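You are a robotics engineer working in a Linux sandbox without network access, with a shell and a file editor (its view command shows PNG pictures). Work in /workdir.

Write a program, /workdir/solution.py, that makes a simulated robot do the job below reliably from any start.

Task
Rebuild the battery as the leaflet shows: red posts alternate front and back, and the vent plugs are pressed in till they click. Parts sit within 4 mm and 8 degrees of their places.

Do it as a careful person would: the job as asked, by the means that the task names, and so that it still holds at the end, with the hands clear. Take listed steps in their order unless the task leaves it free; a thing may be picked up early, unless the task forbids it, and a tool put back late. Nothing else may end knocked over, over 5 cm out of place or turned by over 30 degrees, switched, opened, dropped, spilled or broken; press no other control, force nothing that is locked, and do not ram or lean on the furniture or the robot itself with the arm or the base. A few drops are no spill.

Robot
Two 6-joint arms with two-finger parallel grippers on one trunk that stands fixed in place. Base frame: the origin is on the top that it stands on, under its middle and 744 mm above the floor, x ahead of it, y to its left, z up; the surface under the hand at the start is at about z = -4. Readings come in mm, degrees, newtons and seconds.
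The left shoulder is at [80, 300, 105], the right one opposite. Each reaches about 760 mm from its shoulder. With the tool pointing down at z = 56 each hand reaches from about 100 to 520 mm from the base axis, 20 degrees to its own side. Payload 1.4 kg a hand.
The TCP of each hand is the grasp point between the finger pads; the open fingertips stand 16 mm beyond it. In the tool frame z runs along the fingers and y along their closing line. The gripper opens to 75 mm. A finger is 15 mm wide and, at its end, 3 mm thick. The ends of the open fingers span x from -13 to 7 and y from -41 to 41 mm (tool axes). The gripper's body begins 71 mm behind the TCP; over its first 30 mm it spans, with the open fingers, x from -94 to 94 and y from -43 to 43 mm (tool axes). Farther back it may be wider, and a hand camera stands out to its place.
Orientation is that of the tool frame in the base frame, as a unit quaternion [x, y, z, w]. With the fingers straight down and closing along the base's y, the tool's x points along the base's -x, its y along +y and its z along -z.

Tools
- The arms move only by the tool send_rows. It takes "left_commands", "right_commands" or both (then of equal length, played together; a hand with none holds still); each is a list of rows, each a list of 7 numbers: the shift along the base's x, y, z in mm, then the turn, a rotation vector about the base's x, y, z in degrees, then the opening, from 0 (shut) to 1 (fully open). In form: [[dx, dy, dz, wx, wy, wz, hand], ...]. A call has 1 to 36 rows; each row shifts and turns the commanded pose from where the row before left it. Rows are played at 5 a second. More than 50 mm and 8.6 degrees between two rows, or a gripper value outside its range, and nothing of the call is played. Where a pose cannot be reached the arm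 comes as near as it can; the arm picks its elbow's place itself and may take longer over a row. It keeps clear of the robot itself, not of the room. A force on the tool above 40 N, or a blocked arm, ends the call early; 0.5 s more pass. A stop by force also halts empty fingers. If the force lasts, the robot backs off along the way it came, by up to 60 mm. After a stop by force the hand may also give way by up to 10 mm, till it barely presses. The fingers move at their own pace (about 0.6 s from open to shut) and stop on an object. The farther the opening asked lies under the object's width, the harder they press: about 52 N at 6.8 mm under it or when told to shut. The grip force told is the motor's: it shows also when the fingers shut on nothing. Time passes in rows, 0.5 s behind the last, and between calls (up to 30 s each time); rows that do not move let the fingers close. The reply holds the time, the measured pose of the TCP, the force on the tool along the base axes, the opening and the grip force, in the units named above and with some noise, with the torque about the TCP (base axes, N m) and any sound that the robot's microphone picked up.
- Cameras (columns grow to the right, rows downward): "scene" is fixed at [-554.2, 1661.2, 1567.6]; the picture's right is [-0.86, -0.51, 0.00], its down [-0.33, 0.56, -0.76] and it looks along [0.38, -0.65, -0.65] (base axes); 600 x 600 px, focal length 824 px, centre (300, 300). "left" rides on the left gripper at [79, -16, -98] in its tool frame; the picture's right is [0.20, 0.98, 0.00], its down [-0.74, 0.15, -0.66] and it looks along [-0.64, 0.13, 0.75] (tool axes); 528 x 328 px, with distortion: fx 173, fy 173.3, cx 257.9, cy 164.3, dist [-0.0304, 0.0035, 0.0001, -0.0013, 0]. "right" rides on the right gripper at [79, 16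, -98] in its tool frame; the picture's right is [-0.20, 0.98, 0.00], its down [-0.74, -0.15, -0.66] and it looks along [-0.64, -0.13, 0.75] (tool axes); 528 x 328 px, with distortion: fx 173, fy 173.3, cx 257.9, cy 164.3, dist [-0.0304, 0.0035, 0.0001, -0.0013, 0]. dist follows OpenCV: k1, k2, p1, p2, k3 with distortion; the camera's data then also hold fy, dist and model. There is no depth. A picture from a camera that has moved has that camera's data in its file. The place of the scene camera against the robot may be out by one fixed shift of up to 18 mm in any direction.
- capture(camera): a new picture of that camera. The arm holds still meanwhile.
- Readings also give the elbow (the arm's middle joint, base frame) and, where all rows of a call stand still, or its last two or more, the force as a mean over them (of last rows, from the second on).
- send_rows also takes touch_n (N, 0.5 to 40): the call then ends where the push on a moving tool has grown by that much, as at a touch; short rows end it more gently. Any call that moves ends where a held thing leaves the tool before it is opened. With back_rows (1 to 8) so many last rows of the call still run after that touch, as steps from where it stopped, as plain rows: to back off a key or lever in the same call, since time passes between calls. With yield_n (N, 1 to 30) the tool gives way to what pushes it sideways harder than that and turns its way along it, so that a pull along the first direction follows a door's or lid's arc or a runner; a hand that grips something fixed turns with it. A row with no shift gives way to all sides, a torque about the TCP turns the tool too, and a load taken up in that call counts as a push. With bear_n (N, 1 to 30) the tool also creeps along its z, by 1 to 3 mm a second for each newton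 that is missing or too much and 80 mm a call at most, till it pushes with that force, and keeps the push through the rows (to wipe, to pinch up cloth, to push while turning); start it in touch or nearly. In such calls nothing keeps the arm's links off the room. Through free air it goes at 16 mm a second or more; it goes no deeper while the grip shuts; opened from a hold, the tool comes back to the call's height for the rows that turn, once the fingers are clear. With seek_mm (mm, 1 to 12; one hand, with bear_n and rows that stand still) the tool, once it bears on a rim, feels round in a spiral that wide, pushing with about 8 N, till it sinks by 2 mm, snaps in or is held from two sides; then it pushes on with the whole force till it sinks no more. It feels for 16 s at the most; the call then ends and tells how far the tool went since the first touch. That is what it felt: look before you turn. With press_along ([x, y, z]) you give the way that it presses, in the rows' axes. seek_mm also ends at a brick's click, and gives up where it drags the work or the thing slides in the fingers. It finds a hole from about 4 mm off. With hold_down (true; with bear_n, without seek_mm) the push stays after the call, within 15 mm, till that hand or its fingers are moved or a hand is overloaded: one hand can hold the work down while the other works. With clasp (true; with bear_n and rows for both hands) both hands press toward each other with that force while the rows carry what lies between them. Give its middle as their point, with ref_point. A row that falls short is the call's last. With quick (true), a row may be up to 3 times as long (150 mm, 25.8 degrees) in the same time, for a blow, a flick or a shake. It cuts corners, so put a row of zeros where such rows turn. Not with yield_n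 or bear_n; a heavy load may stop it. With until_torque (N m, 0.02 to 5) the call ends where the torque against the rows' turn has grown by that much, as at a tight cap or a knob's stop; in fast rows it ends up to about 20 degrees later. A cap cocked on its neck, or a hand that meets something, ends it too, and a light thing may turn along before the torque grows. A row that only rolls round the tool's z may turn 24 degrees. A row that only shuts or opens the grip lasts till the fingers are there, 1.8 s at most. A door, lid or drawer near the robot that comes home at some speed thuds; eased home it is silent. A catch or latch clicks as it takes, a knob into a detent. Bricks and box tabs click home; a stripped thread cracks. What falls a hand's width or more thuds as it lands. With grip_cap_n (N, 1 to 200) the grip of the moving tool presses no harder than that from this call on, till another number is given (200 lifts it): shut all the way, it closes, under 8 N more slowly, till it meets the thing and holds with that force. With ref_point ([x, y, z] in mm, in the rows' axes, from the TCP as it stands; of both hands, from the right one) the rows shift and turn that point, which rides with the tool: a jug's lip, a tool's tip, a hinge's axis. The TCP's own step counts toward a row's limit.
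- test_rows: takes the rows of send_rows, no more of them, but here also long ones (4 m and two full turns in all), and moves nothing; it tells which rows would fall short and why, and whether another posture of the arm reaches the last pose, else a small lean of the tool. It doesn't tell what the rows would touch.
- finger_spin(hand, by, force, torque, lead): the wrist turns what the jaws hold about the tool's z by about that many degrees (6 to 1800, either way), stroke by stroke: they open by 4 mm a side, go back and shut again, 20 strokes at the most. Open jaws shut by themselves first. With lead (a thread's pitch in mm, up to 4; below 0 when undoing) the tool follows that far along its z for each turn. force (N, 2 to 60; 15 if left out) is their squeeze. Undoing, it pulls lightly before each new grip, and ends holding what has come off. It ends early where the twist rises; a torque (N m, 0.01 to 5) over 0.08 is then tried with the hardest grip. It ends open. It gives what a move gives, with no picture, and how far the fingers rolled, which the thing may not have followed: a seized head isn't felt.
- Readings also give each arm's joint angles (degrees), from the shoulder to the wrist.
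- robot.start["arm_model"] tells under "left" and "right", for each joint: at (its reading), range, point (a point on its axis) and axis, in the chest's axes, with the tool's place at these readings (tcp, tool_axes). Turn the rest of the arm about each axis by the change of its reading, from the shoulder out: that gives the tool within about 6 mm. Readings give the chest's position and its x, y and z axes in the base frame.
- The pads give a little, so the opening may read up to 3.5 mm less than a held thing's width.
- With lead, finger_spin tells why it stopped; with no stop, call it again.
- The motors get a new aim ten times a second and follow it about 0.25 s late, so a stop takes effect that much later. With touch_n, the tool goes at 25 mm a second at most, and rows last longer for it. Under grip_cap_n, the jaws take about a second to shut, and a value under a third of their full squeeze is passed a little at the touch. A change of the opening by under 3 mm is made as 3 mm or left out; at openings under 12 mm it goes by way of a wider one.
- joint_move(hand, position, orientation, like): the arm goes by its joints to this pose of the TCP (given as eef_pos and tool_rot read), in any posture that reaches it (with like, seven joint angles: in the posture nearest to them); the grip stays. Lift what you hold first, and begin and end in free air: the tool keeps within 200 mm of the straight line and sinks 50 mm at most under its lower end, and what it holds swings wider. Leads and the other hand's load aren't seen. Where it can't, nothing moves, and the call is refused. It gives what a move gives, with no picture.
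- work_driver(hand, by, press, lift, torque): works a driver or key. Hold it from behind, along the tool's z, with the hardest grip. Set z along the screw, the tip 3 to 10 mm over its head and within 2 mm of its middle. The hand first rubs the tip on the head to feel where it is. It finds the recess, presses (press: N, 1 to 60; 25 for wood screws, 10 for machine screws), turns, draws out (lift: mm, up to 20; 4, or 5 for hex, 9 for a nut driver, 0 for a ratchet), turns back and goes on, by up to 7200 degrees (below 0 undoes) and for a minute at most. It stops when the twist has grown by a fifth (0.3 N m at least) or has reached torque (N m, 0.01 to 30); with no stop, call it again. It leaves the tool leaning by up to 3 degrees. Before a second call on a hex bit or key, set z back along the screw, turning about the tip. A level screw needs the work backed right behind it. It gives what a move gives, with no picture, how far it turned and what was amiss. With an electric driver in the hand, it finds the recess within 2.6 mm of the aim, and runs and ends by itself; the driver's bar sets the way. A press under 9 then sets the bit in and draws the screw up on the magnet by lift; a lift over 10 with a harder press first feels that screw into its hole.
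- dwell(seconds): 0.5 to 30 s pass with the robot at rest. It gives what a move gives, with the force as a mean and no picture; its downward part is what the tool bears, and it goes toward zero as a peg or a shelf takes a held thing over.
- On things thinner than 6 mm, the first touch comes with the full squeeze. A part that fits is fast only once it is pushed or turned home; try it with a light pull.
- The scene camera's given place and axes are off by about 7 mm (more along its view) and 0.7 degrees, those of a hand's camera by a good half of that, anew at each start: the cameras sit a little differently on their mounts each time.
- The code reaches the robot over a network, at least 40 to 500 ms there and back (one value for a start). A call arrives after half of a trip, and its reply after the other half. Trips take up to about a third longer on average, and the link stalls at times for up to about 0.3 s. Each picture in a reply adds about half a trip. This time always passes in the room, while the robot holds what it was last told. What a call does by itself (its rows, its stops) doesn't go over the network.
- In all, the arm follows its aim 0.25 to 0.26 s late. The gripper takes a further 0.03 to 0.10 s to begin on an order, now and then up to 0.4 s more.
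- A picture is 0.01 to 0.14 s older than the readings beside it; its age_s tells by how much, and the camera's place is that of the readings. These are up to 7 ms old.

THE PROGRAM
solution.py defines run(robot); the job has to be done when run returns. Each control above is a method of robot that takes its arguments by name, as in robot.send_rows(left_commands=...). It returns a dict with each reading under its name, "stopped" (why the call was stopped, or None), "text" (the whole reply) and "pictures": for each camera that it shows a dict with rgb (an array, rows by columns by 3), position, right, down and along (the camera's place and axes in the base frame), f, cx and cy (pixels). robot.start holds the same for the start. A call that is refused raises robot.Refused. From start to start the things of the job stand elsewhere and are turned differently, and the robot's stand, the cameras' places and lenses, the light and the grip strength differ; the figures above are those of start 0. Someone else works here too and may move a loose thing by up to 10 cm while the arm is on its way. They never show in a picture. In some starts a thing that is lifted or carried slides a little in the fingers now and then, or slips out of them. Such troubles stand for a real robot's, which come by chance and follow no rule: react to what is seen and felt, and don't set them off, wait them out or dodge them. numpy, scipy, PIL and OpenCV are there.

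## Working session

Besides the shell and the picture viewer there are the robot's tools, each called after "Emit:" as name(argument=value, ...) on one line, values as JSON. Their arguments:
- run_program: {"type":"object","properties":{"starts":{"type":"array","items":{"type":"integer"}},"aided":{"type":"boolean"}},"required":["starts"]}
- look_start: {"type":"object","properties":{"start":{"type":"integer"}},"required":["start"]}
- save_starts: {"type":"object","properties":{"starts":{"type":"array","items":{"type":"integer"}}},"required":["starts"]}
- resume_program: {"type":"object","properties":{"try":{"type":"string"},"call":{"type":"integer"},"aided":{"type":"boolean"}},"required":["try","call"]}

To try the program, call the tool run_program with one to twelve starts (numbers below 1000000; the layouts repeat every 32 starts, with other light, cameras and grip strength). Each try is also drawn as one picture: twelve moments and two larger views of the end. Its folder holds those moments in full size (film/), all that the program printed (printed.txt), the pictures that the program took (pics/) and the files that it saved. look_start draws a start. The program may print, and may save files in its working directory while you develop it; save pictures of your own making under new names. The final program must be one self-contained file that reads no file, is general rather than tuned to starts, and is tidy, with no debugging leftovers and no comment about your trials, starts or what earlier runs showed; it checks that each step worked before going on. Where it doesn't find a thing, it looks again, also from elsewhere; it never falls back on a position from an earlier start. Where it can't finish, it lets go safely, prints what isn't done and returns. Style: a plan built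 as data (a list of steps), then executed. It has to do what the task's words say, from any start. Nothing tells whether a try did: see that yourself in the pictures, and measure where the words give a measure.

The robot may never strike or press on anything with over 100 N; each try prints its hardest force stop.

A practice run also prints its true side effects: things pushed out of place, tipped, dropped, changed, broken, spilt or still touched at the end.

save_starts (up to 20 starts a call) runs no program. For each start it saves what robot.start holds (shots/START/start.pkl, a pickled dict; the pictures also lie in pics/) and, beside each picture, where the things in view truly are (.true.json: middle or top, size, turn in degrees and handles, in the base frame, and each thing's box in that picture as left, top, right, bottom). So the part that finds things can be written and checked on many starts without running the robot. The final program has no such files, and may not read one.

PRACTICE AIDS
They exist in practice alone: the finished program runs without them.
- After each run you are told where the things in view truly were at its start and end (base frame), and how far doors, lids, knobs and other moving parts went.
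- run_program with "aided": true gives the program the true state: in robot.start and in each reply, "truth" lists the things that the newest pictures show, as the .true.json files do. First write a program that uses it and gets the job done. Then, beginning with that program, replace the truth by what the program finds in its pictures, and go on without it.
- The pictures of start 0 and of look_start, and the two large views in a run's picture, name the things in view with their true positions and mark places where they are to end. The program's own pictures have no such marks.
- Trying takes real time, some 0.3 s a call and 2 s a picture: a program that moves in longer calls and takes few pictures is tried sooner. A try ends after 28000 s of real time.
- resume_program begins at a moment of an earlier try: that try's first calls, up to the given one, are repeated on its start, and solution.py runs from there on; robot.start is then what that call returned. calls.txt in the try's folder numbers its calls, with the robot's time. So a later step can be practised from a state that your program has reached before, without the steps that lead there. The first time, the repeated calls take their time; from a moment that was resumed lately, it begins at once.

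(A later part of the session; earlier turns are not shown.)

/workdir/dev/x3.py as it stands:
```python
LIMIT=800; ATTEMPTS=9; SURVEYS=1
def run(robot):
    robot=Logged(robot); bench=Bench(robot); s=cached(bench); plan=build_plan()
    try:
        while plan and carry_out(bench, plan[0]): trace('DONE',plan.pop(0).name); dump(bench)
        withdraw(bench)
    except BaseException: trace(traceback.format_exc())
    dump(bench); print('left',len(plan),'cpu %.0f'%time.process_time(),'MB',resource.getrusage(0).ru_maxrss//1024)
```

```bash
cd /workdir/dev; wc -l src/*.py harness.py x3.py; cat src/a_*.py src/b_*.py src/c_*.py
```

```text
   173 src/a_geometry.py
   256 src/b_camera.py
   228 src/c_shapes.py
   231 src/d_arm.py
   150 src/e_fit.py
   267 src/f_scene.py
    57 src/g_world.py
   349 src/h_plan.py
    27 src/i_steps.py
   145 src/j_bench.py
   272 src/k_job.py
    46 harness.py
     8 x3.py
  2209 total
"""Rebuilds the battery: six plate packs, the lid, five links, six vent plugs and the plus cover.

Both hand cameras first survey the bench. The survey calibrates the arms and yields a model of the
bench and its parts. The plan, a list of steps, is then carried out: each part is looked at, taken,
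measured in the fingers, set in its place and checked there.
"""
from contextlib import suppress
from copy import copy
from dataclasses import dataclass, field

import cv2
import numpy as np
from scipy import ndimage, sparse
from scipy.sparse.csgraph import connected_components
from scipy.spatial import ConvexHull
from scipy.spatial.transform import Rotation

cv2.setNumThreads(1)

# --------------------------------------------------------------------------------------------------
# Geometry and the arms' kinematics (mm and degrees; poses are 4 x 4 matrices in the base frame)
# --------------------------------------------------------------------------------------------------

SIDE = {"left": 1.0, "right": -1.0}
UP = np.array([0.0, 0.0, 1.0])
TOOL_DOWN = np.diag([-1.0, 1.0, -1.0])
UPPER_ARM, FOREARM, WRIST_DROP = 264.0, np.array([245.0, 0.0, 60.0]), 74.0
WRIST_TO_TCP = np.array([44.0, 0.0, 166.3])
JOINT_LOW = np.array([-140.0, -86.0, 30.0, -86.0, -86.0, -116.5])
JOINT_HIGH = np.array([140.0, 116.0, 173.0, 87.0, 86.0, 116.5])
HIGH = np.array([0.0, -5.0, 85.0, 80.0, 0.0, 0.0])
FULL_OPENING = 75.0
AREA = np.array([[-180.0, -900.0], [810.0, 990.0]])


def turn(axis, degrees):
    """Rotation matrices about a coordinate axis (0, 1 or 2), for one angle or an array of them."""
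    angle = np.radians(degrees)
    i, j = (axis + 1) % 3, (axis + 2) % 3
    rot = np.zeros(np.shape(angle) + (3, 3))
    rot[..., axis, axis] = 1.0
    rot[..., i, i] = rot[..., j, j] = np.cos(angle)
    rot[..., j, i] = np.sin(angle)
    rot[..., i, j] = -rot[..., j, i]
    return rot


def pose(rot=np.eye(3), place=(0.0, 0.0, 0.0)):
    out = np.zeros(np.broadcast_shapes(np.shape(rot)[:-2], np.shape(place)[:-1]) + (4, 4))
    out[..., :3, :3], out[..., :3, 3], out[..., 3, 3] = rot, place, 1.0
    return out


def shift(x=0.0, y=0.0, z=0.0):
    return pose(place=(x, y, z))


def lifted(frame, height):
    return pose(frame[..., :3, :3], frame[..., :3, 3] + np.multiply.outer(height, UP))


def inv(frame):
    return np.linalg.inv(frame)


def apply(frame, points):
    """Points (n x 3) given in a frame, or in each of several frames, in the outer axes."""
    return np.asarray(points) @ np.swapaxes(frame[..., :3, :3], -1, -2) + frame[..., None, :3, 3]


def norm(vectors):
    return np.sqrt(np.sum(np.square(vectors), axis=-1))


def unit(vectors):
    return vectors / np.maximum(norm(vectors), 1e-9)[..., None]


def wrap(degrees):
    return (degrees + 180.0) % 360.0 - 180.0


def heading(vector):
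    return np.degrees(np.arctan2(vector[..., 1], vector[..., 0]))


def angle_between(a, b):
    return np.degrees(np.arccos(np.clip(np.sum(a * b, axis=-1), -1.0, 1.0)))


def to_rotvec(rot):
    return np.degrees(Rotation.from_matrix(rot).as_rotvec())


def from_rotvec(vector):
    return Rotation.from_rotvec(np.radians(vector)).as_matrix()


def nudged(frame, step):
    """The frame shifted and turned about its own origin by a 6-vector in base axes."""
    step = np.asarray(step, float)
    return pose(from_rotvec(step[..., 3:]) @ frame[..., :3, :3], frame[..., :3, 3] + step[..., :3])


def difference(a, b):
    """The 6-vector that nudges frame b onto frame a."""
    turned = to_rotvec(a[..., :3, :3] @ np.swapaxes(b[..., :3, :3], -1, -2))
    return np.concatenate([a[..., :3, 3] - b[..., :3, 3], turned], axis=-1)


def cross_matrices(vectors):
    return np.cross(np.eye(3), vectors[..., None, :])


def arm_base(hand):
    return np.array([60.0, 300.0 * SIDE[hand], 105.0])


def arm_chain(hand, joints):
    """For joint angles (... x 6): a point on each joint's axis, the axes, and the tool's pose."""
    q = np.moveaxis(np.asarray(joints, float), -1, 0)
    swing = turn(2, q[0])
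    shoulder = arm_base(hand) + 20.0 * swing[..., 0]
    elbow = shoulder + UPPER_ARM * (swing @ turn(1, q[1]))[..., 2]
    knuckle = elbow + swing @ turn(1, q[1] + q[2] - 90.0) @ FOREARM
    pitched = swing @ turn(1, q[1] + q[2] + q[3] - 180.0)
    wrist = knuckle - WRIST_DROP * pitched[..., 2]
    leaned = pitched @ turn(0, q[4])
    tool = leaned @ turn(2, q[5]) @ TOOL_DOWN
    points = [shoulder - 20.0 * swing[..., 0], shoulder, elbow, knuckle, wrist, wrist]
    axes = [swing[..., 2], swing[..., 1], swing[..., 1], swing[..., 1], pitched[..., 0], leaned[..., 2]]
    return np.stack(points, -2), np.stack(axes, -2), pose(tool, wrist + tool @ WRIST_TO_TCP)


def forward(hand, joints):
    return arm_chain(hand, joints)[2]


def inverse(hand, tool):
    """Joint angles for one tool pose or an array of them; beyond the arm's length, those that come nearest."""
    rot = tool[..., :3, :3]
    wrist = tool[..., :3, 3] - rot @ WRIST_TO_TCP - arm_base(hand)
    swing = heading(wrist)
    rest = turn(2, -swing) @ rot @ TOOL_DOWN
    pitch = np.arctan2(rest[..., 0, 2], rest[..., 2, 2])
    lean = np.degrees(np.arcsin(np.clip(-rest[..., 1, 2], -1.0, 1.0)))
    roll = np.degrees(np.arctan2(rest[..., 1, 0], rest[..., 1, 1]))
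    out = norm(wrist[..., :2]) - 20.0 + WRIST_DROP * np.sin(pitch)
    rise = wrist[..., 2] + WRIST_DROP * np.cos(pitch)
    fore = norm(FOREARM)
    span = np.clip(np.hypot(out, rise), 40.0, UPPER_ARM + fore - 3.0)
    shoulder = np.degrees(np.arctan2(out, rise)
                          - np.arccos((UPPER_ARM ** 2 + span ** 2 - fore ** 2) / (2 * UPPER_ARM * span)))
    elbow = 180.0 + np.degrees(np.arctan2(FOREARM[2], FOREARM[0])
                               - np.arccos((UPPER_ARM ** 2 + fore ** 2 - span ** 2) / (2 * UPPER_ARM * fore)))
    return np.stack([swing, shoulder, elbow, np.degrees(pitch) + 180.0 - shoulder - elbow, lean, roll], -1)


def joint_margin(joints):
    """Degrees left to the nearest joint limit; far below zero where there is no solution."""
    return np.nan_to_num(np.minimum(joints - JOINT_LOW, JOINT_HIGH - joints), nan=-999.0).min(axis=-1)


def gravity_torques(points, axes, tool, load):
    """Torques (N m) of the links' weight, and of a load (kg) at the TCP, about the joints."""
    masses = np.array([1.24, 0.85, 0.46, 0.35, 0.7, load])
    shoulder, elbow, knuckle, wrist = (points[..., k, :] for k in (1, 2, 3, 4))
    centres = np.stack([(shoulder + elbow) / 2, (elbow + knuckle) / 2, (knuckle + 3 * wrist) / 4, wrist,
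                        wrist + tool[..., :3, :3] @ [8.0, 0.0, 70.0], tool[..., :3, 3]], -2)
    carried = masses * (np.arange(6)[None, :] + 1 >= np.arange(6)[:, None])
    lever = carried @ centres - carried.sum(1)[:, None] * points
    return 0.00981 * (lever[..., 0] * axes[..., 1] - lever[..., 1] * axes[..., 0])


# --------------------------------------------------------------------------------------------------
# Pictures and the calibration of the arms
# --------------------------------------------------------------------------------------------------


class View:
    """A picture of a hand camera, with the joint readings it was taken at and its true pose."""

    def __init__(self, hand, picture, calibration, load):
        self.hand, self.rgb, self.load = hand, np.asarray(picture["rgb"], np.uint8), load
        self.focal = np.array([picture["f"], picture.get("fy", picture["f"])])
        self.centre = np.array([picture["cx"], picture["cy"]])
        self.distortion = np.array(picture.get("dist", np.zeros(5)), float)
        self.joints = inverse(hand, told_camera_pose(picture) @ inv(calibration.told_mount))
        self.pose = calibration.true_tool(self.joints, load) @ calibration.mount
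        self.clear = np.ones(self.rgb.shape[:2], np.uint8)
        self.light = bench_light(self.rgb)

    def project(self, points):
        """Pixel coordinates of points in the base frame."""
        local = (points - self.pose[:3, 3]) @ self.pose[:3, :3]
        depth = np.maximum(local[..., 2], 1e-3)
        x, y = local[..., 0] / depth, local[..., 1] / depth
        k1, k2, p1, p2, _ = self.distortion
        r2 = np.minimum(x * x + y * y, 6.0)
        gain = 1.0 + r2 * (k1 + k2 * r2) + 2 * (p1 * np.clip(y, -3, 3) + p2 * np.clip(x, -3, 3))
        return np.stack([x * gain + p2 * r2, y * gain + p1 * r2], -1) * self.focal + self.centre

    def rays(self, pixels):
        """Unit directions, in the base frame, of the rays through pixels (n x 2)."""
        matrix = np.array([[self.focal[0], 0, self.centre[0]], [0, self.focal[1], self.centre[1]], [0, 0, 1]])
        flat = cv2.undistortPoints(np.asarray(pixels, float).reshape(-1, 1, 2), matrix, self.distortion)[:, 0]
        return unit(np.column_stack([flat, np.ones(len(flat))]) @ self.pose[:3, :3].T)


def told_camera_pose(picture):
    axes = np.column_stack([picture["right"], picture["down"], picture["along"]])
    return pose(Rotation.from_matrix(axes).as_matrix(), picture["position"])


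def sample(image, pixels, how=cv2.INTER_LINEAR):
    """The image's values at pixel coordinates (... x 2); zero outside it."""
    flat = np.clip(pixels, -9, 9999).astype(np.float32).reshape(-1, 2)
    count = len(flat)
    padded = np.zeros(((count // 256 + 1) * 256, 2), np.float32)
    padded[:count] = flat
    values = cv2.remap(image, padded.reshape(-1, 256, 2), None, how)
    return values.reshape((-1,) + image.shape[2:])[:count].reshape(pixels.shape[:-1] + image.shape[2:])


class Calibration:
    """How one arm's true joint angles and its camera's mount differ from what the robot tells."""

    SAG = np.array([0.0, 0.045, 0.08, 0.4, 0.9, 0.8])
    SPREAD = np.ravel([[3.0, 3.0, 3.0, 0.3, 0.3, 0.3],          # the camera's mount
                       [1.5, 1.5, 1.5, 3.0, 3.0, 3.0],          # the joints' zeros
                       [0.01, 0.05, 0.05, 0.4, 0.4, 0.4],       # their sag, in degrees for each N m
                       [15.0, 6.0, 6.0, 1.2, 1.2, 0.01]])       # the arm's foot

    def __init__(self, hand, start):
        model = start["arm_model"][hand]
        tool = pose(Rotation.from_matrix(np.transpose(model["tool_axes"])).as_matrix(), start[hand + "_eef_pos"])
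        self.hand = hand
        self.told_mount = inv(tool) @ told_camera_pose(start["pictures"][hand])
        self.errors = np.zeros(len(self.SPREAD))

    @property
    def mount(self):
        return nudged(self.told_mount, self.errors[:6])

    @property
    def foot(self):
        base = pose(place=arm_base(self.hand))
        return nudged(base, self.errors[18:]) @ inv(base)

    def joint_errors(self, joints, load):
        torques = gravity_torques(*arm_chain(self.hand, joints), load)
        return self.errors[6:12] + (self.SAG + self.errors[12:18]) * torques

    def true_tool(self, joints, load=0.0):
        return self.foot @ forward(self.hand, joints + self.joint_errors(joints, load))

    def links(self, joints):
        return apply(self.foot, link_balls(self.hand, joints + self.errors[6:12]))

    def reading_for(self, tool, load=0.0):
        """The joint readings at which the tool truly has this pose (or these)."""
        joints = inverse(self.hand, inv(self.foot) @ tool)
        return joints - self.joint_errors(joints - self.errors[6:12], load)

    def camera_and_slopes(self, view, slack):
        """The camera's pose, and how it moves with the errors and with the joints' slack in this view."""
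        points, axes, tool = arm_chain(self.hand, view.joints + self.joint_errors(view.joints, view.load) + slack)
        torques = gravity_torques(points, axes, tool, view.load)
        points, axes, tool = apply(self.foot, points), axes @ self.foot[:3, :3].T, self.foot @ tool
        camera = tool @ self.mount
        by_foot = np.eye(6)
        by_foot[:3, 3:] = np.radians(cross_matrices(points[0] - camera[:3, 3]))
        by_joint = np.vstack([np.radians(np.cross(axes, camera[:3, 3] - points)).T, axes.T])
        by_mount = np.kron(np.eye(2), tool[:3, :3])
        return camera, np.hstack([by_mount, by_joint, by_joint * torques, by_foot]), by_joint


def laid_flat(view, corner, size, cell, colours):
    """The picture's brightness on a grid on the bench (rows along y), and where it has these colours."""
    x, y = np.meshgrid(*(corner[k] + np.arange(size[k], dtype=np.float32) * cell for k in (0, 1)))
    pixels = view.project(np.stack([x, y, 0 * x], -1)).astype(np.float32)
    flat = cv2.remap(cv2.cvtColor(view.rgb, cv2.COLOR_RGB2GRAY), pixels, None, cv2.INTER_CUBIC,
                     borderMode=cv2.BORDER_REPLICATE)
    plain = colour_classes(cv2.blur(view.rgb, (3, 3)), view.light)[..., colours].sum(2) > 0.4
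    plain = cv2.morphologyEx(view.clear * plain, cv2.MORPH_CLOSE, np.ones((4, 4)))
    return flat, cv2.remap(plain, pixels, None, cv2.INTER_NEAREST)


def bench_features(view, cell=1.8, half=210):
    """SIFT features of the bench and its boards: their places and descriptors."""
    corner = view.pose[:2, 3] - half * cell
    flat, usable = laid_flat(view, corner, (2 * half, 2 * half), cell, [GREEN, WOOD])
    sift = cv2.SIFT_create(0, contrastThreshold=0.004, enable_precise_upscale=True)
    keys = {key.pt: key for key in sift.detect(flat, cv2.erode(usable, np.ones((3, 3)))) if key.size < 14}
    keys = sorted(keys.values(), key=lambda key: -key.response)[:1000]
    if len(keys) < 10:
        return np.zeros((0, 3)), np.zeros((0, 128), np.float32)
    for key in keys:
        key.angle = 0.0
    keys, descriptors = sift.compute(flat, keys)
    places = np.array([key.pt for key in keys]) * cell + corner
    return np.column_stack([places, np.zeros(len(places))]), np.sqrt(descriptors / descriptors.sum(1, keepdims=True))


def match_features(a, b, rays_a, rays_b, reach):
    """Index pairs of features that look alike and agree with one relative pose of the two cameras."""
    none = np.zeros((0, 2), int)
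    if min(len(rays_a), len(rays_b)) < 10:
        return none
    likeness = a[1] @ b[1].T
    first, second = np.arange(len(likeness)), likeness.argmax(1)
    best = likeness[first, second]
    mutual = likeness.max(0)[second] <= best
    likeness[first, second] = 0.0
    good = mutual & (best > 0.88) & (1 - best < 0.6 * (1 - likeness.max(1))) & (norm(a[0] - b[0][second]) < reach)
    first, second = first[good], second[good]
    if len(first) < 12:
        return none
    _, agree = cv2.findEssentialMat(rays_a[first, :2] / rays_a[first, 2:], rays_b[second, :2] / rays_b[second, 2:],
                                    np.eye(3), cv2.USAC_FAST, 0.99, 0.006, 300)
    return none if agree is None or agree.sum() < 12 else np.column_stack([first, second])[agree.ravel() > 0]


def feature_tracks(views):
< truncated lines 340-401 >
...np.arange(len(view) + 1)
    places = None
    for scale in scales:
        slopes = np.zeros((len(views), 6, len(state)))
        for k, each in enumerate(views):
            own = slice(2 * size + 6 * k, 2 * size + 6 * k + 6)
            calibrations[each.hand].errors = state[block[each.hand]].copy()
            each.pose, slopes[k, :, block[each.hand]], slopes[k, :, own] = \
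                calibrations[each.hand].camera_and_slopes(each, state[own])
        slopes = slopes.reshape(-1, len(state))
        cameras = np.array([each.pose for each in views])[view]
        seen = np.einsum("nij,nj->ni", cameras[:, :3, :3], ray)
        if scale > 4.0 or places is None:
            across = np.eye(3) - seen[:, :, None] * seen[:, None, :]
            left, right = np.tile(np.diag([1e-6, 1e-6, flatness ** -2]), (count, 1, 1)), np.zeros((count, 3, 1))
            np.add.at(left, point, across)
            np.add.at(right, point, across @ cameras[:, :3, 3:])
            places = np.linalg.solve(left, right)[..., 0]
        offset = places[point] - cameras[:, :3, 3]
        toward = unit(offset)
        miss = 200.0 * norm(toward - seen)
        weight = (500.0 / np.sqrt(1.0 + (miss / scale) ** 2) / max(1.0, scale))[:, None, None]
        by_place = weight * (np.eye(3) - toward[:, :, None] * toward[:, None, :]) / norm(offset)[:, None, None]
        by_camera = np.concatenate([-by_place, weight * np.radians(cross_matrices(seen))], 2)
        residual = ((toward - seen) * weight[:, 0]).ravel()
        curvature = np.tile(np.diag([1e-3, 1e-3, flatness ** -2]), (count, 1, 1))
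        np.add.at(curvature, point, by_place.transpose(0, 2, 1) @ by_place)
        softness = sparse.bsr_matrix((np.linalg.inv(curvature), np.arange(count), np.arange(count + 1))).tocsr()
        by_place = sparse.bsr_matrix((by_place, point, rows), (3 * len(view), 3 * count)).tocsr()
        by_camera = sparse.bsr_matrix((by_camera, view, rows), (3 * len(view), 6 * len(views))).tocsr()
        coupling, pull = by_camera.T @ by_place, by_place.T @ residual + (places * UP).ravel() / flatness ** 2
        normal = slopes.T @ (by_camera.T @ by_camera - coupling @ softness @ coupling.T).toarray() @ slopes
        gradient = slopes.T @ (by_camera.T @ residual - coupling @ (softness @ pull))
        step = -np.linalg.solve(normal + np.diag(stiffness), gradient + stiffness * state)
        state += step
        places -= (softness @ (pull + coupling.T @ (slopes @ step))).reshape(-1, 3)
    adjust.debug = (state, miss, view, normal + np.diag(stiffness), places)  #DEV


def calibrate(views, calibrations):
    """Finds the arms' errors from views of the bench, and sets the views' poses."""
    adjust(views, calibrations, feature_tracks(views), (20.0, 10.0, 5.0, 3.0, 2.0, 1.0, 1.0, 0.6, 0.6, 0.6), 8.0)
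    for _ in range(2):
        adjust(views, calibrations, patch_tracks(views), (2.0, 1.0, 0.5, 0.4, 0.4), 0.5)

# --------------------------------------------------------------------------------------------------
# Colours and the shapes of the parts
# --------------------------------------------------------------------------------------------------

GREEN, WOOD, YELLOW, RED, GREY, BLACK, WHITE, ANY = range(8)
BENCH_TINT = np.array([-0.23, 0.0, -0.17])


def ramp(value, low, high):
    return np.clip((value - low) / (high - low), 0.0, 1.0)


def bench_light(rgb):
    """Log colour that a grey as bright as the bench has in this picture; None if little bench shows."""
    logs = np.log(cv2.blur(rgb, (3, 3))[::3, ::3].astype(np.float32) + 6.0).reshape(-1, 3)
    red, blue = logs[:, 0] - logs[:, 1], logs[:, 2] - logs[:, 1]
    green = (red < -0.1) & (blue < -0.05) & (red + blue < -0.27) & (red + blue > -0.6) & (logs[:, 1] > 3.9)
    return np.median(logs[green], axis=0) - BENCH_TINT if green.sum() > 400 else None


def colour_classes(rgb, light):
    """How well colours (... x 3) fit each of the classes, from 0 to 1."""
    logs = np.log(rgb.astype(np.float32) + 6.0) - light.astype(np.float32)
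    level = logs[..., 1]
    red, blue = logs[..., 0] - level, logs[..., 2] - level
    lit = ramp(level, -1.9, -1.4)
    green = ramp(-red - 0.7 * blue, 0.13, 0.25) * ramp(-red, 0.06, 0.14) * ramp(blue, -0.5, -0.35) * lit
    yellow = ramp(-blue - 1.3 * np.maximum(red, 0.05), 0.2, 0.4) * lit
    reddish = ramp(red + 0.55 * np.minimum(blue, 0.0), 0.18, 0.42) * ramp(level + red, -1.5, -1.0)
    wood = ramp(red - blue, 0.28, 0.45) * ramp(red, 0.06, 0.16) * (1 - yellow) * (1 - reddish) * lit
    dull = (1 - green) * (1 - wood) * (1 - yellow) * (1 - reddish) * ramp(red - blue, -0.4, -0.22)
    grey = dull * ramp(blue, -0.2, -0.1)
    black, white = ramp(-level, 0.75, 1.15), ramp(level, 0.25, 0.45)
    return np.stack([green, wood, yellow, reddish, grey * ramp(level, -1.5, -1.0), dull * black,
                     dull * white * ramp(red - blue, 0.0, 0.05), dull * lit], -1)


class Shape:
    """A rigid thing made of boxes and round pieces, with the edges and colours that show in pictures."""

    def __init__(self, spacing):
        self.spacing = spacing
        self.solids = np.zeros((0, 12, 4))
        self.edges = np.zeros((0, 14))
        self.rounds = np.zeros((0, 5))
        self.skin = np.zeros((0, 7))
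        self.hulls, self.radius = [], 0.0

    def _steps(self, low, high, spacing=None):
        count = max(1, round(abs(high - low) / (spacing or self.spacing)))
        return low + (np.arange(count) + 0.5) * (high - low) / count

    def _add(self, table, *columns):
        count = max(len(np.atleast_2d(column)) for column in columns)
        rows = np.hstack([np.broadcast_to(c, (count, np.atleast_2d(c).shape[1])) for c in columns])
        setattr(self, table, np.vstack([getattr(self, table), rows]))

    def _spokes(self, radius):
        angles = self._steps(0.0, 2 * np.pi, min(self.spacing / radius, 0.6))
        return np.column_stack([np.cos(angles), np.sin(angles), 0 * angles])

    def line(self, start, end, face, beyond, colour, darker=0):
        """An edge of a face; darker is 1 where it is darker beyond the edge, -1 where it is lighter."""
        start, along = np.array(start, float), np.subtract(end, start)
        self._add("edges", start + self._steps(0.0, norm(along))[:, None] * unit(along), unit(along), face, beyond,
                  colour, darker)

    def circle(self, centre, radius, colour, face=UP, hole=False):
        spokes = self._spokes(radius)
        self._add("edges", centre + radius * spokes, np.cross(UP, spokes), face, -spokes if hole else spokes,
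                  colour, int(hole))
        if hole:
            self.skin = self.skin[norm(self.skin[:, :3] - centre) > radius + 0.5]

    def box(self, low, high, colours, edges=True):
        """A box; colours is one colour, or those of the faces across x, y and z."""
        ends, colours, axes = np.array([low, high], float), np.broadcast_to(colours, 3), np.eye(3)
        planes = np.column_stack([np.vstack([-axes, axes]), np.concatenate([-ends[0], ends[1]])])
        self.solids = np.vstack([self.solids, [np.tile(planes, (2, 1))]])
        self.hulls.append(np.stack(np.meshgrid(*ends.T), -1).reshape(-1, 3))
        for a, b, c in ((0, 1, 2), (1, 2, 0), (2, 0, 1)):
            for i in (0, 1):
                face = (2 * i - 1) * axes[a]
                u, v = np.meshgrid(*(self._steps(*ends[:, k], 1.5 * self.spacing) for k in (b, c)))
                self._add("skin", ends[i, a] * axes[a] + u.reshape(-1, 1) * axes[b] + v.reshape(-1, 1) * axes[c],
                          face, colours[a])
                for j in (0, 1) if edges else ():
                    corner = ends[i, a] * axes[a] + ends[j, b] * axes[b]
                    self.line(corner + ends[0, c] * axes[c], corner + ends[1, c] * axes[c], face,
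                              (2 * j - 1) * axes[b], max(colours[a], colours[b]))

    def round(self, x, y, low, high, radius, colour, top_radius=None, rims=(True, True)):
        """An upright cylinder or cone; rims tells whether its lower and upper rim show as edges."""
        top_radius = radius if top_radius is None else top_radius
        slope = (radius - top_radius) / (high - low)
        sides = unit(turn(2, np.arange(10) * 36.0)[..., 0] + slope * UP)
        planes = np.column_stack([sides, sides @ [x, y, low] + 0.97 * radius * norm(sides[:, :2])])
        self.solids = np.vstack([self.solids, [np.vstack([planes, [0, 0, -1, -low], [0, 0, 1, high]])]])
        spokes = self._spokes(radius)
        self.hulls.append(np.vstack([[x, y, low] + radius * spokes, [x, y, high] + top_radius * spokes]))
        for z in self._steps(low, high, 0.7 * self.spacing):
            self._add("rounds", [x, y, z], radius - slope * (z - low), colour)
        for z in self._steps(low, high):
            self._add("skin", [x, y, z] + (radius - slope * (z - low)) * spokes[::2], spokes[::2], colour)
        for z, size, face, shows in ((low, radius, -UP, rims[0]), (high, top_radius, UP, rims[1])):
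            self._add("skin", [x, y, z] + 0.8 * size * spokes[::2], face, colour)
            if shows:
                self.circle(np.array([x, y, z]), size, colour, face)

    def wedge(self, corners):
        """A solid with eight corners that only hides what is behind it."""
        self.solids = np.vstack([self.solids, [np.resize(ConvexHull(corners).equations * [1, 1, 1, -1], (12, 4))]])
        self.hulls.append(corners)
        self.radius = max(self.radius, norm(corners).max())

    def finish(self):
        """Drops the skin that lies inside the thing and notes its extent."""
        lifted = self.skin[:, :3] + 0.5 * self.skin[:, 3:6]
        self.skin = self.skin[self.distance(lifted) > 0.0]
        points = np.vstack([self.skin[:, :3], self.edges[:, :3]])
        self.low, self.high, self.radius = points.min(0), points.max(0), norm(points).max()
        return self

    def distance(self, points):
        """A lower bound of how far points (n x 3, in the thing's axes) lie outside it."""
        return (points @ self.solids[:, :, :3].transpose(0, 2, 1) - self.solids[:, None, :, 3]).max(2).min(0)

    def hides(self, eye, points):
        """Which points cannot be seen from the eye because of this thing (all in its own axes)."""
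        normals, offsets = self.solids[:, :, :3], self.solids[:, :, 3] - 0.4
        rate = (points - eye).astype(np.float32) @ normals.transpose(1, 2, 0).astype(np.float32)
        crossing = (offsets - normals @ eye).T[:, None, :].astype(np.float32) / np.where(rate == 0, 1e-9, rate)
        enter = np.where(rate < 0, crossing, 0.0).max(0)
        return (enter < np.minimum(np.where(rate >= 0, crossing, 1.0).min(0), 1.0)).any(1)

    def outline(self, eye):
        """Edge points that face the eye: places, tangents, outward directions, colours, darker flags."""
        edges, rounds = self.edges, self.rounds
        sight = unit(eye - edges[:, :3])
        first, second = np.sum(sight * edges[:, 6:9], 1), np.sum(sight * edges[:, 9:12], 1)
        outward = (first[:, None] * edges[:, 9:12] * (first > 0)[:, None]
                   + np.where(first > 0, 0.0, second)[:, None] * edges[:, 6:9])
        shown = (first > 0.08) | ((second > 0.08) & (edges[:, 13] == 0))
        flat = (eye - rounds[:, :3]) * [1, 1, 0]
        near = np.minimum(rounds[:, 3] / np.maximum(norm(flat), 1e-6), 1.0)[:, None]
        side = np.sqrt(1 - near ** 2) * np.cross(UP, unit(flat))
        spokes = np.vstack([near * unit(flat) + side, near * unit(flat) - side])
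        rounds = np.vstack([rounds, rounds])
        return (np.vstack([edges[shown, :3], rounds[:, :3] + rounds[:, 3:4] * spokes]),
                np.vstack([edges[shown, 3:6], np.broadcast_to(UP, spokes.shape)]),
                np.vstack([outward[shown], spokes]),
                np.concatenate([edges[shown, 12], rounds[:, 4]]).astype(int),
                np.concatenate([edges[shown, 13], np.zeros(len(rounds))]))



PITCH, POST_OFFSET, CASE_HEIGHT, PACK_DEPTH = 29.0, 25.0, 90.0, 29.5
CELLS = (np.arange(6) - 2.5) * PITCH


def pack_shape():
    """A plate pack standing on end, its red post toward +y."""
    shape = Shape(5.0)
    shape.box((-11.5, -36.5, -54.0), (11.5, 36.5, 15.0), (GREY, ANY, ANY), edges=False)
    shape.box((-10.3, -37.8, -54.8), (10.3, 37.8, 17.0), ANY)
    shape.spacing = 3.0
    for y, colour in ((POST_OFFSET, RED), (-POST_OFFSET, GREY)):
        shape.box((-11.4, y - 7.0, 15.5), (11.4, y + 7.0, 22.3), colour)
        shape.round(0.0, y, 22.3, 52.5, 4.45, GREY, rims=(colour == RED, False))
        shape.round(0.0, y, 52.5, 55.0, 4.45, colour, 2.7, rims=(colour == RED, True))
    return shape.finish()


def lid_shape():
    shape = Shape(6.0)
    shape.box((-93.0, -46.5, -12.0), (93.0, 46.5, 2.0), GREY)
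    for x in CELLS:
        shape.round(x, 0.0, 2.0, 12.0, 8.5, GREY)
        shape.circle(np.array([x, 0.0, 12.0]), 5.7, GREY, hole=True)
        for y in (-POST_OFFSET, POST_OFFSET):
            shape.circle(np.array([x, y, 2.0]), 5.8, GREY, hole=True)
    return shape.finish()


def link_shape():
    shape = Shape(2.5)
    shape.box((-9.0, -5.7, -5.2), (9.0, 5.7, 5.2), GREY, edges=False)
    for side in (-1.0, 1.0):
        shape.round(side * PITCH / 2, 0.0, -5.5, 5.5, 8.0, GREY)
        for face in (-1.0, 1.0):
            shape.line((-9.0, 5.7 * side, 5.2 * face), (9.0, 5.7 * side, 5.2 * face), face * UP, (0, side, 0), GREY)
            shape.circle(np.array([side * PITCH / 2, 0.0, 5.5 * face]), 5.35, GREY, face * UP, hole=True)
    return shape.finish()


def plug_shape():
    shape = Shape(2.0)
    shape.round(0.0, 0.0, -1.3, 9.7, 8.9, YELLOW)
    shape.round(0.0, 0.0, -8.0, -1.3, 5.7, YELLOW, rims=(False, False))
    shape.round(0.0, 0.0, -10.5, -8.0, 4.6, YELLOW, 5.7, rims=(True, False))
    return shape.finish()


def cover_shape():
    shape = Shape(2.0)
    shape.round(0.0, 0.0, -10.5, 10.5, 8.9, RED)
    shape.circle(np.array([0.0, 0.0, -10.5]), 5.3, RED, -UP, hole=True)
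    return shape.finish()


def case_shape():
    """The case, with its origin in the middle of its rim, cell 1 toward -x and the label toward -y."""
    shape = Shape(8.0)
    shape.box((-89.0, -43.0, -CASE_HEIGHT), (89.0, 43.0, 0.0), BLACK)
    for side in (-1.0, 1.0):
        for x in CELLS:
            shape.line((x + 13.0 * side, -39.0, 0.0), (x + 13.0 * side, 39.0, 0.0), UP, (-side, 0, 0), ANY, 1)
            shape.line((x - 13.0, 39.2 * side, 0.0), (x + 13.0, 39.2 * side, 0.0), UP, (0, -side, 0), ANY, 1)
        shape.line((52.0 * side, -43.0, -62.0), (52.0 * side, -43.0, -23.3), (0, -1, 0), (side, 0, 0), YELLOW, 1)
        height = -42.7 + 19.4 * side
        shape.line((-52.0, -43.0, height), (52.0, -43.0, height), (0, -1, 0), side * UP, YELLOW, 1)
    x, y, z = shape.skin[:, :3].T
    shape.skin[(np.abs(x) < 52.0) & (y < -42.0) & (np.abs(z + 42.7) < 19.4), 6] = YELLOW
    return shape.finish()


PACK, LID, LINK, PLUG, COVER, CASE = pack_shape(), lid_shape(), link_shape(), plug_shape(), cover_shape(), case_shape()
```

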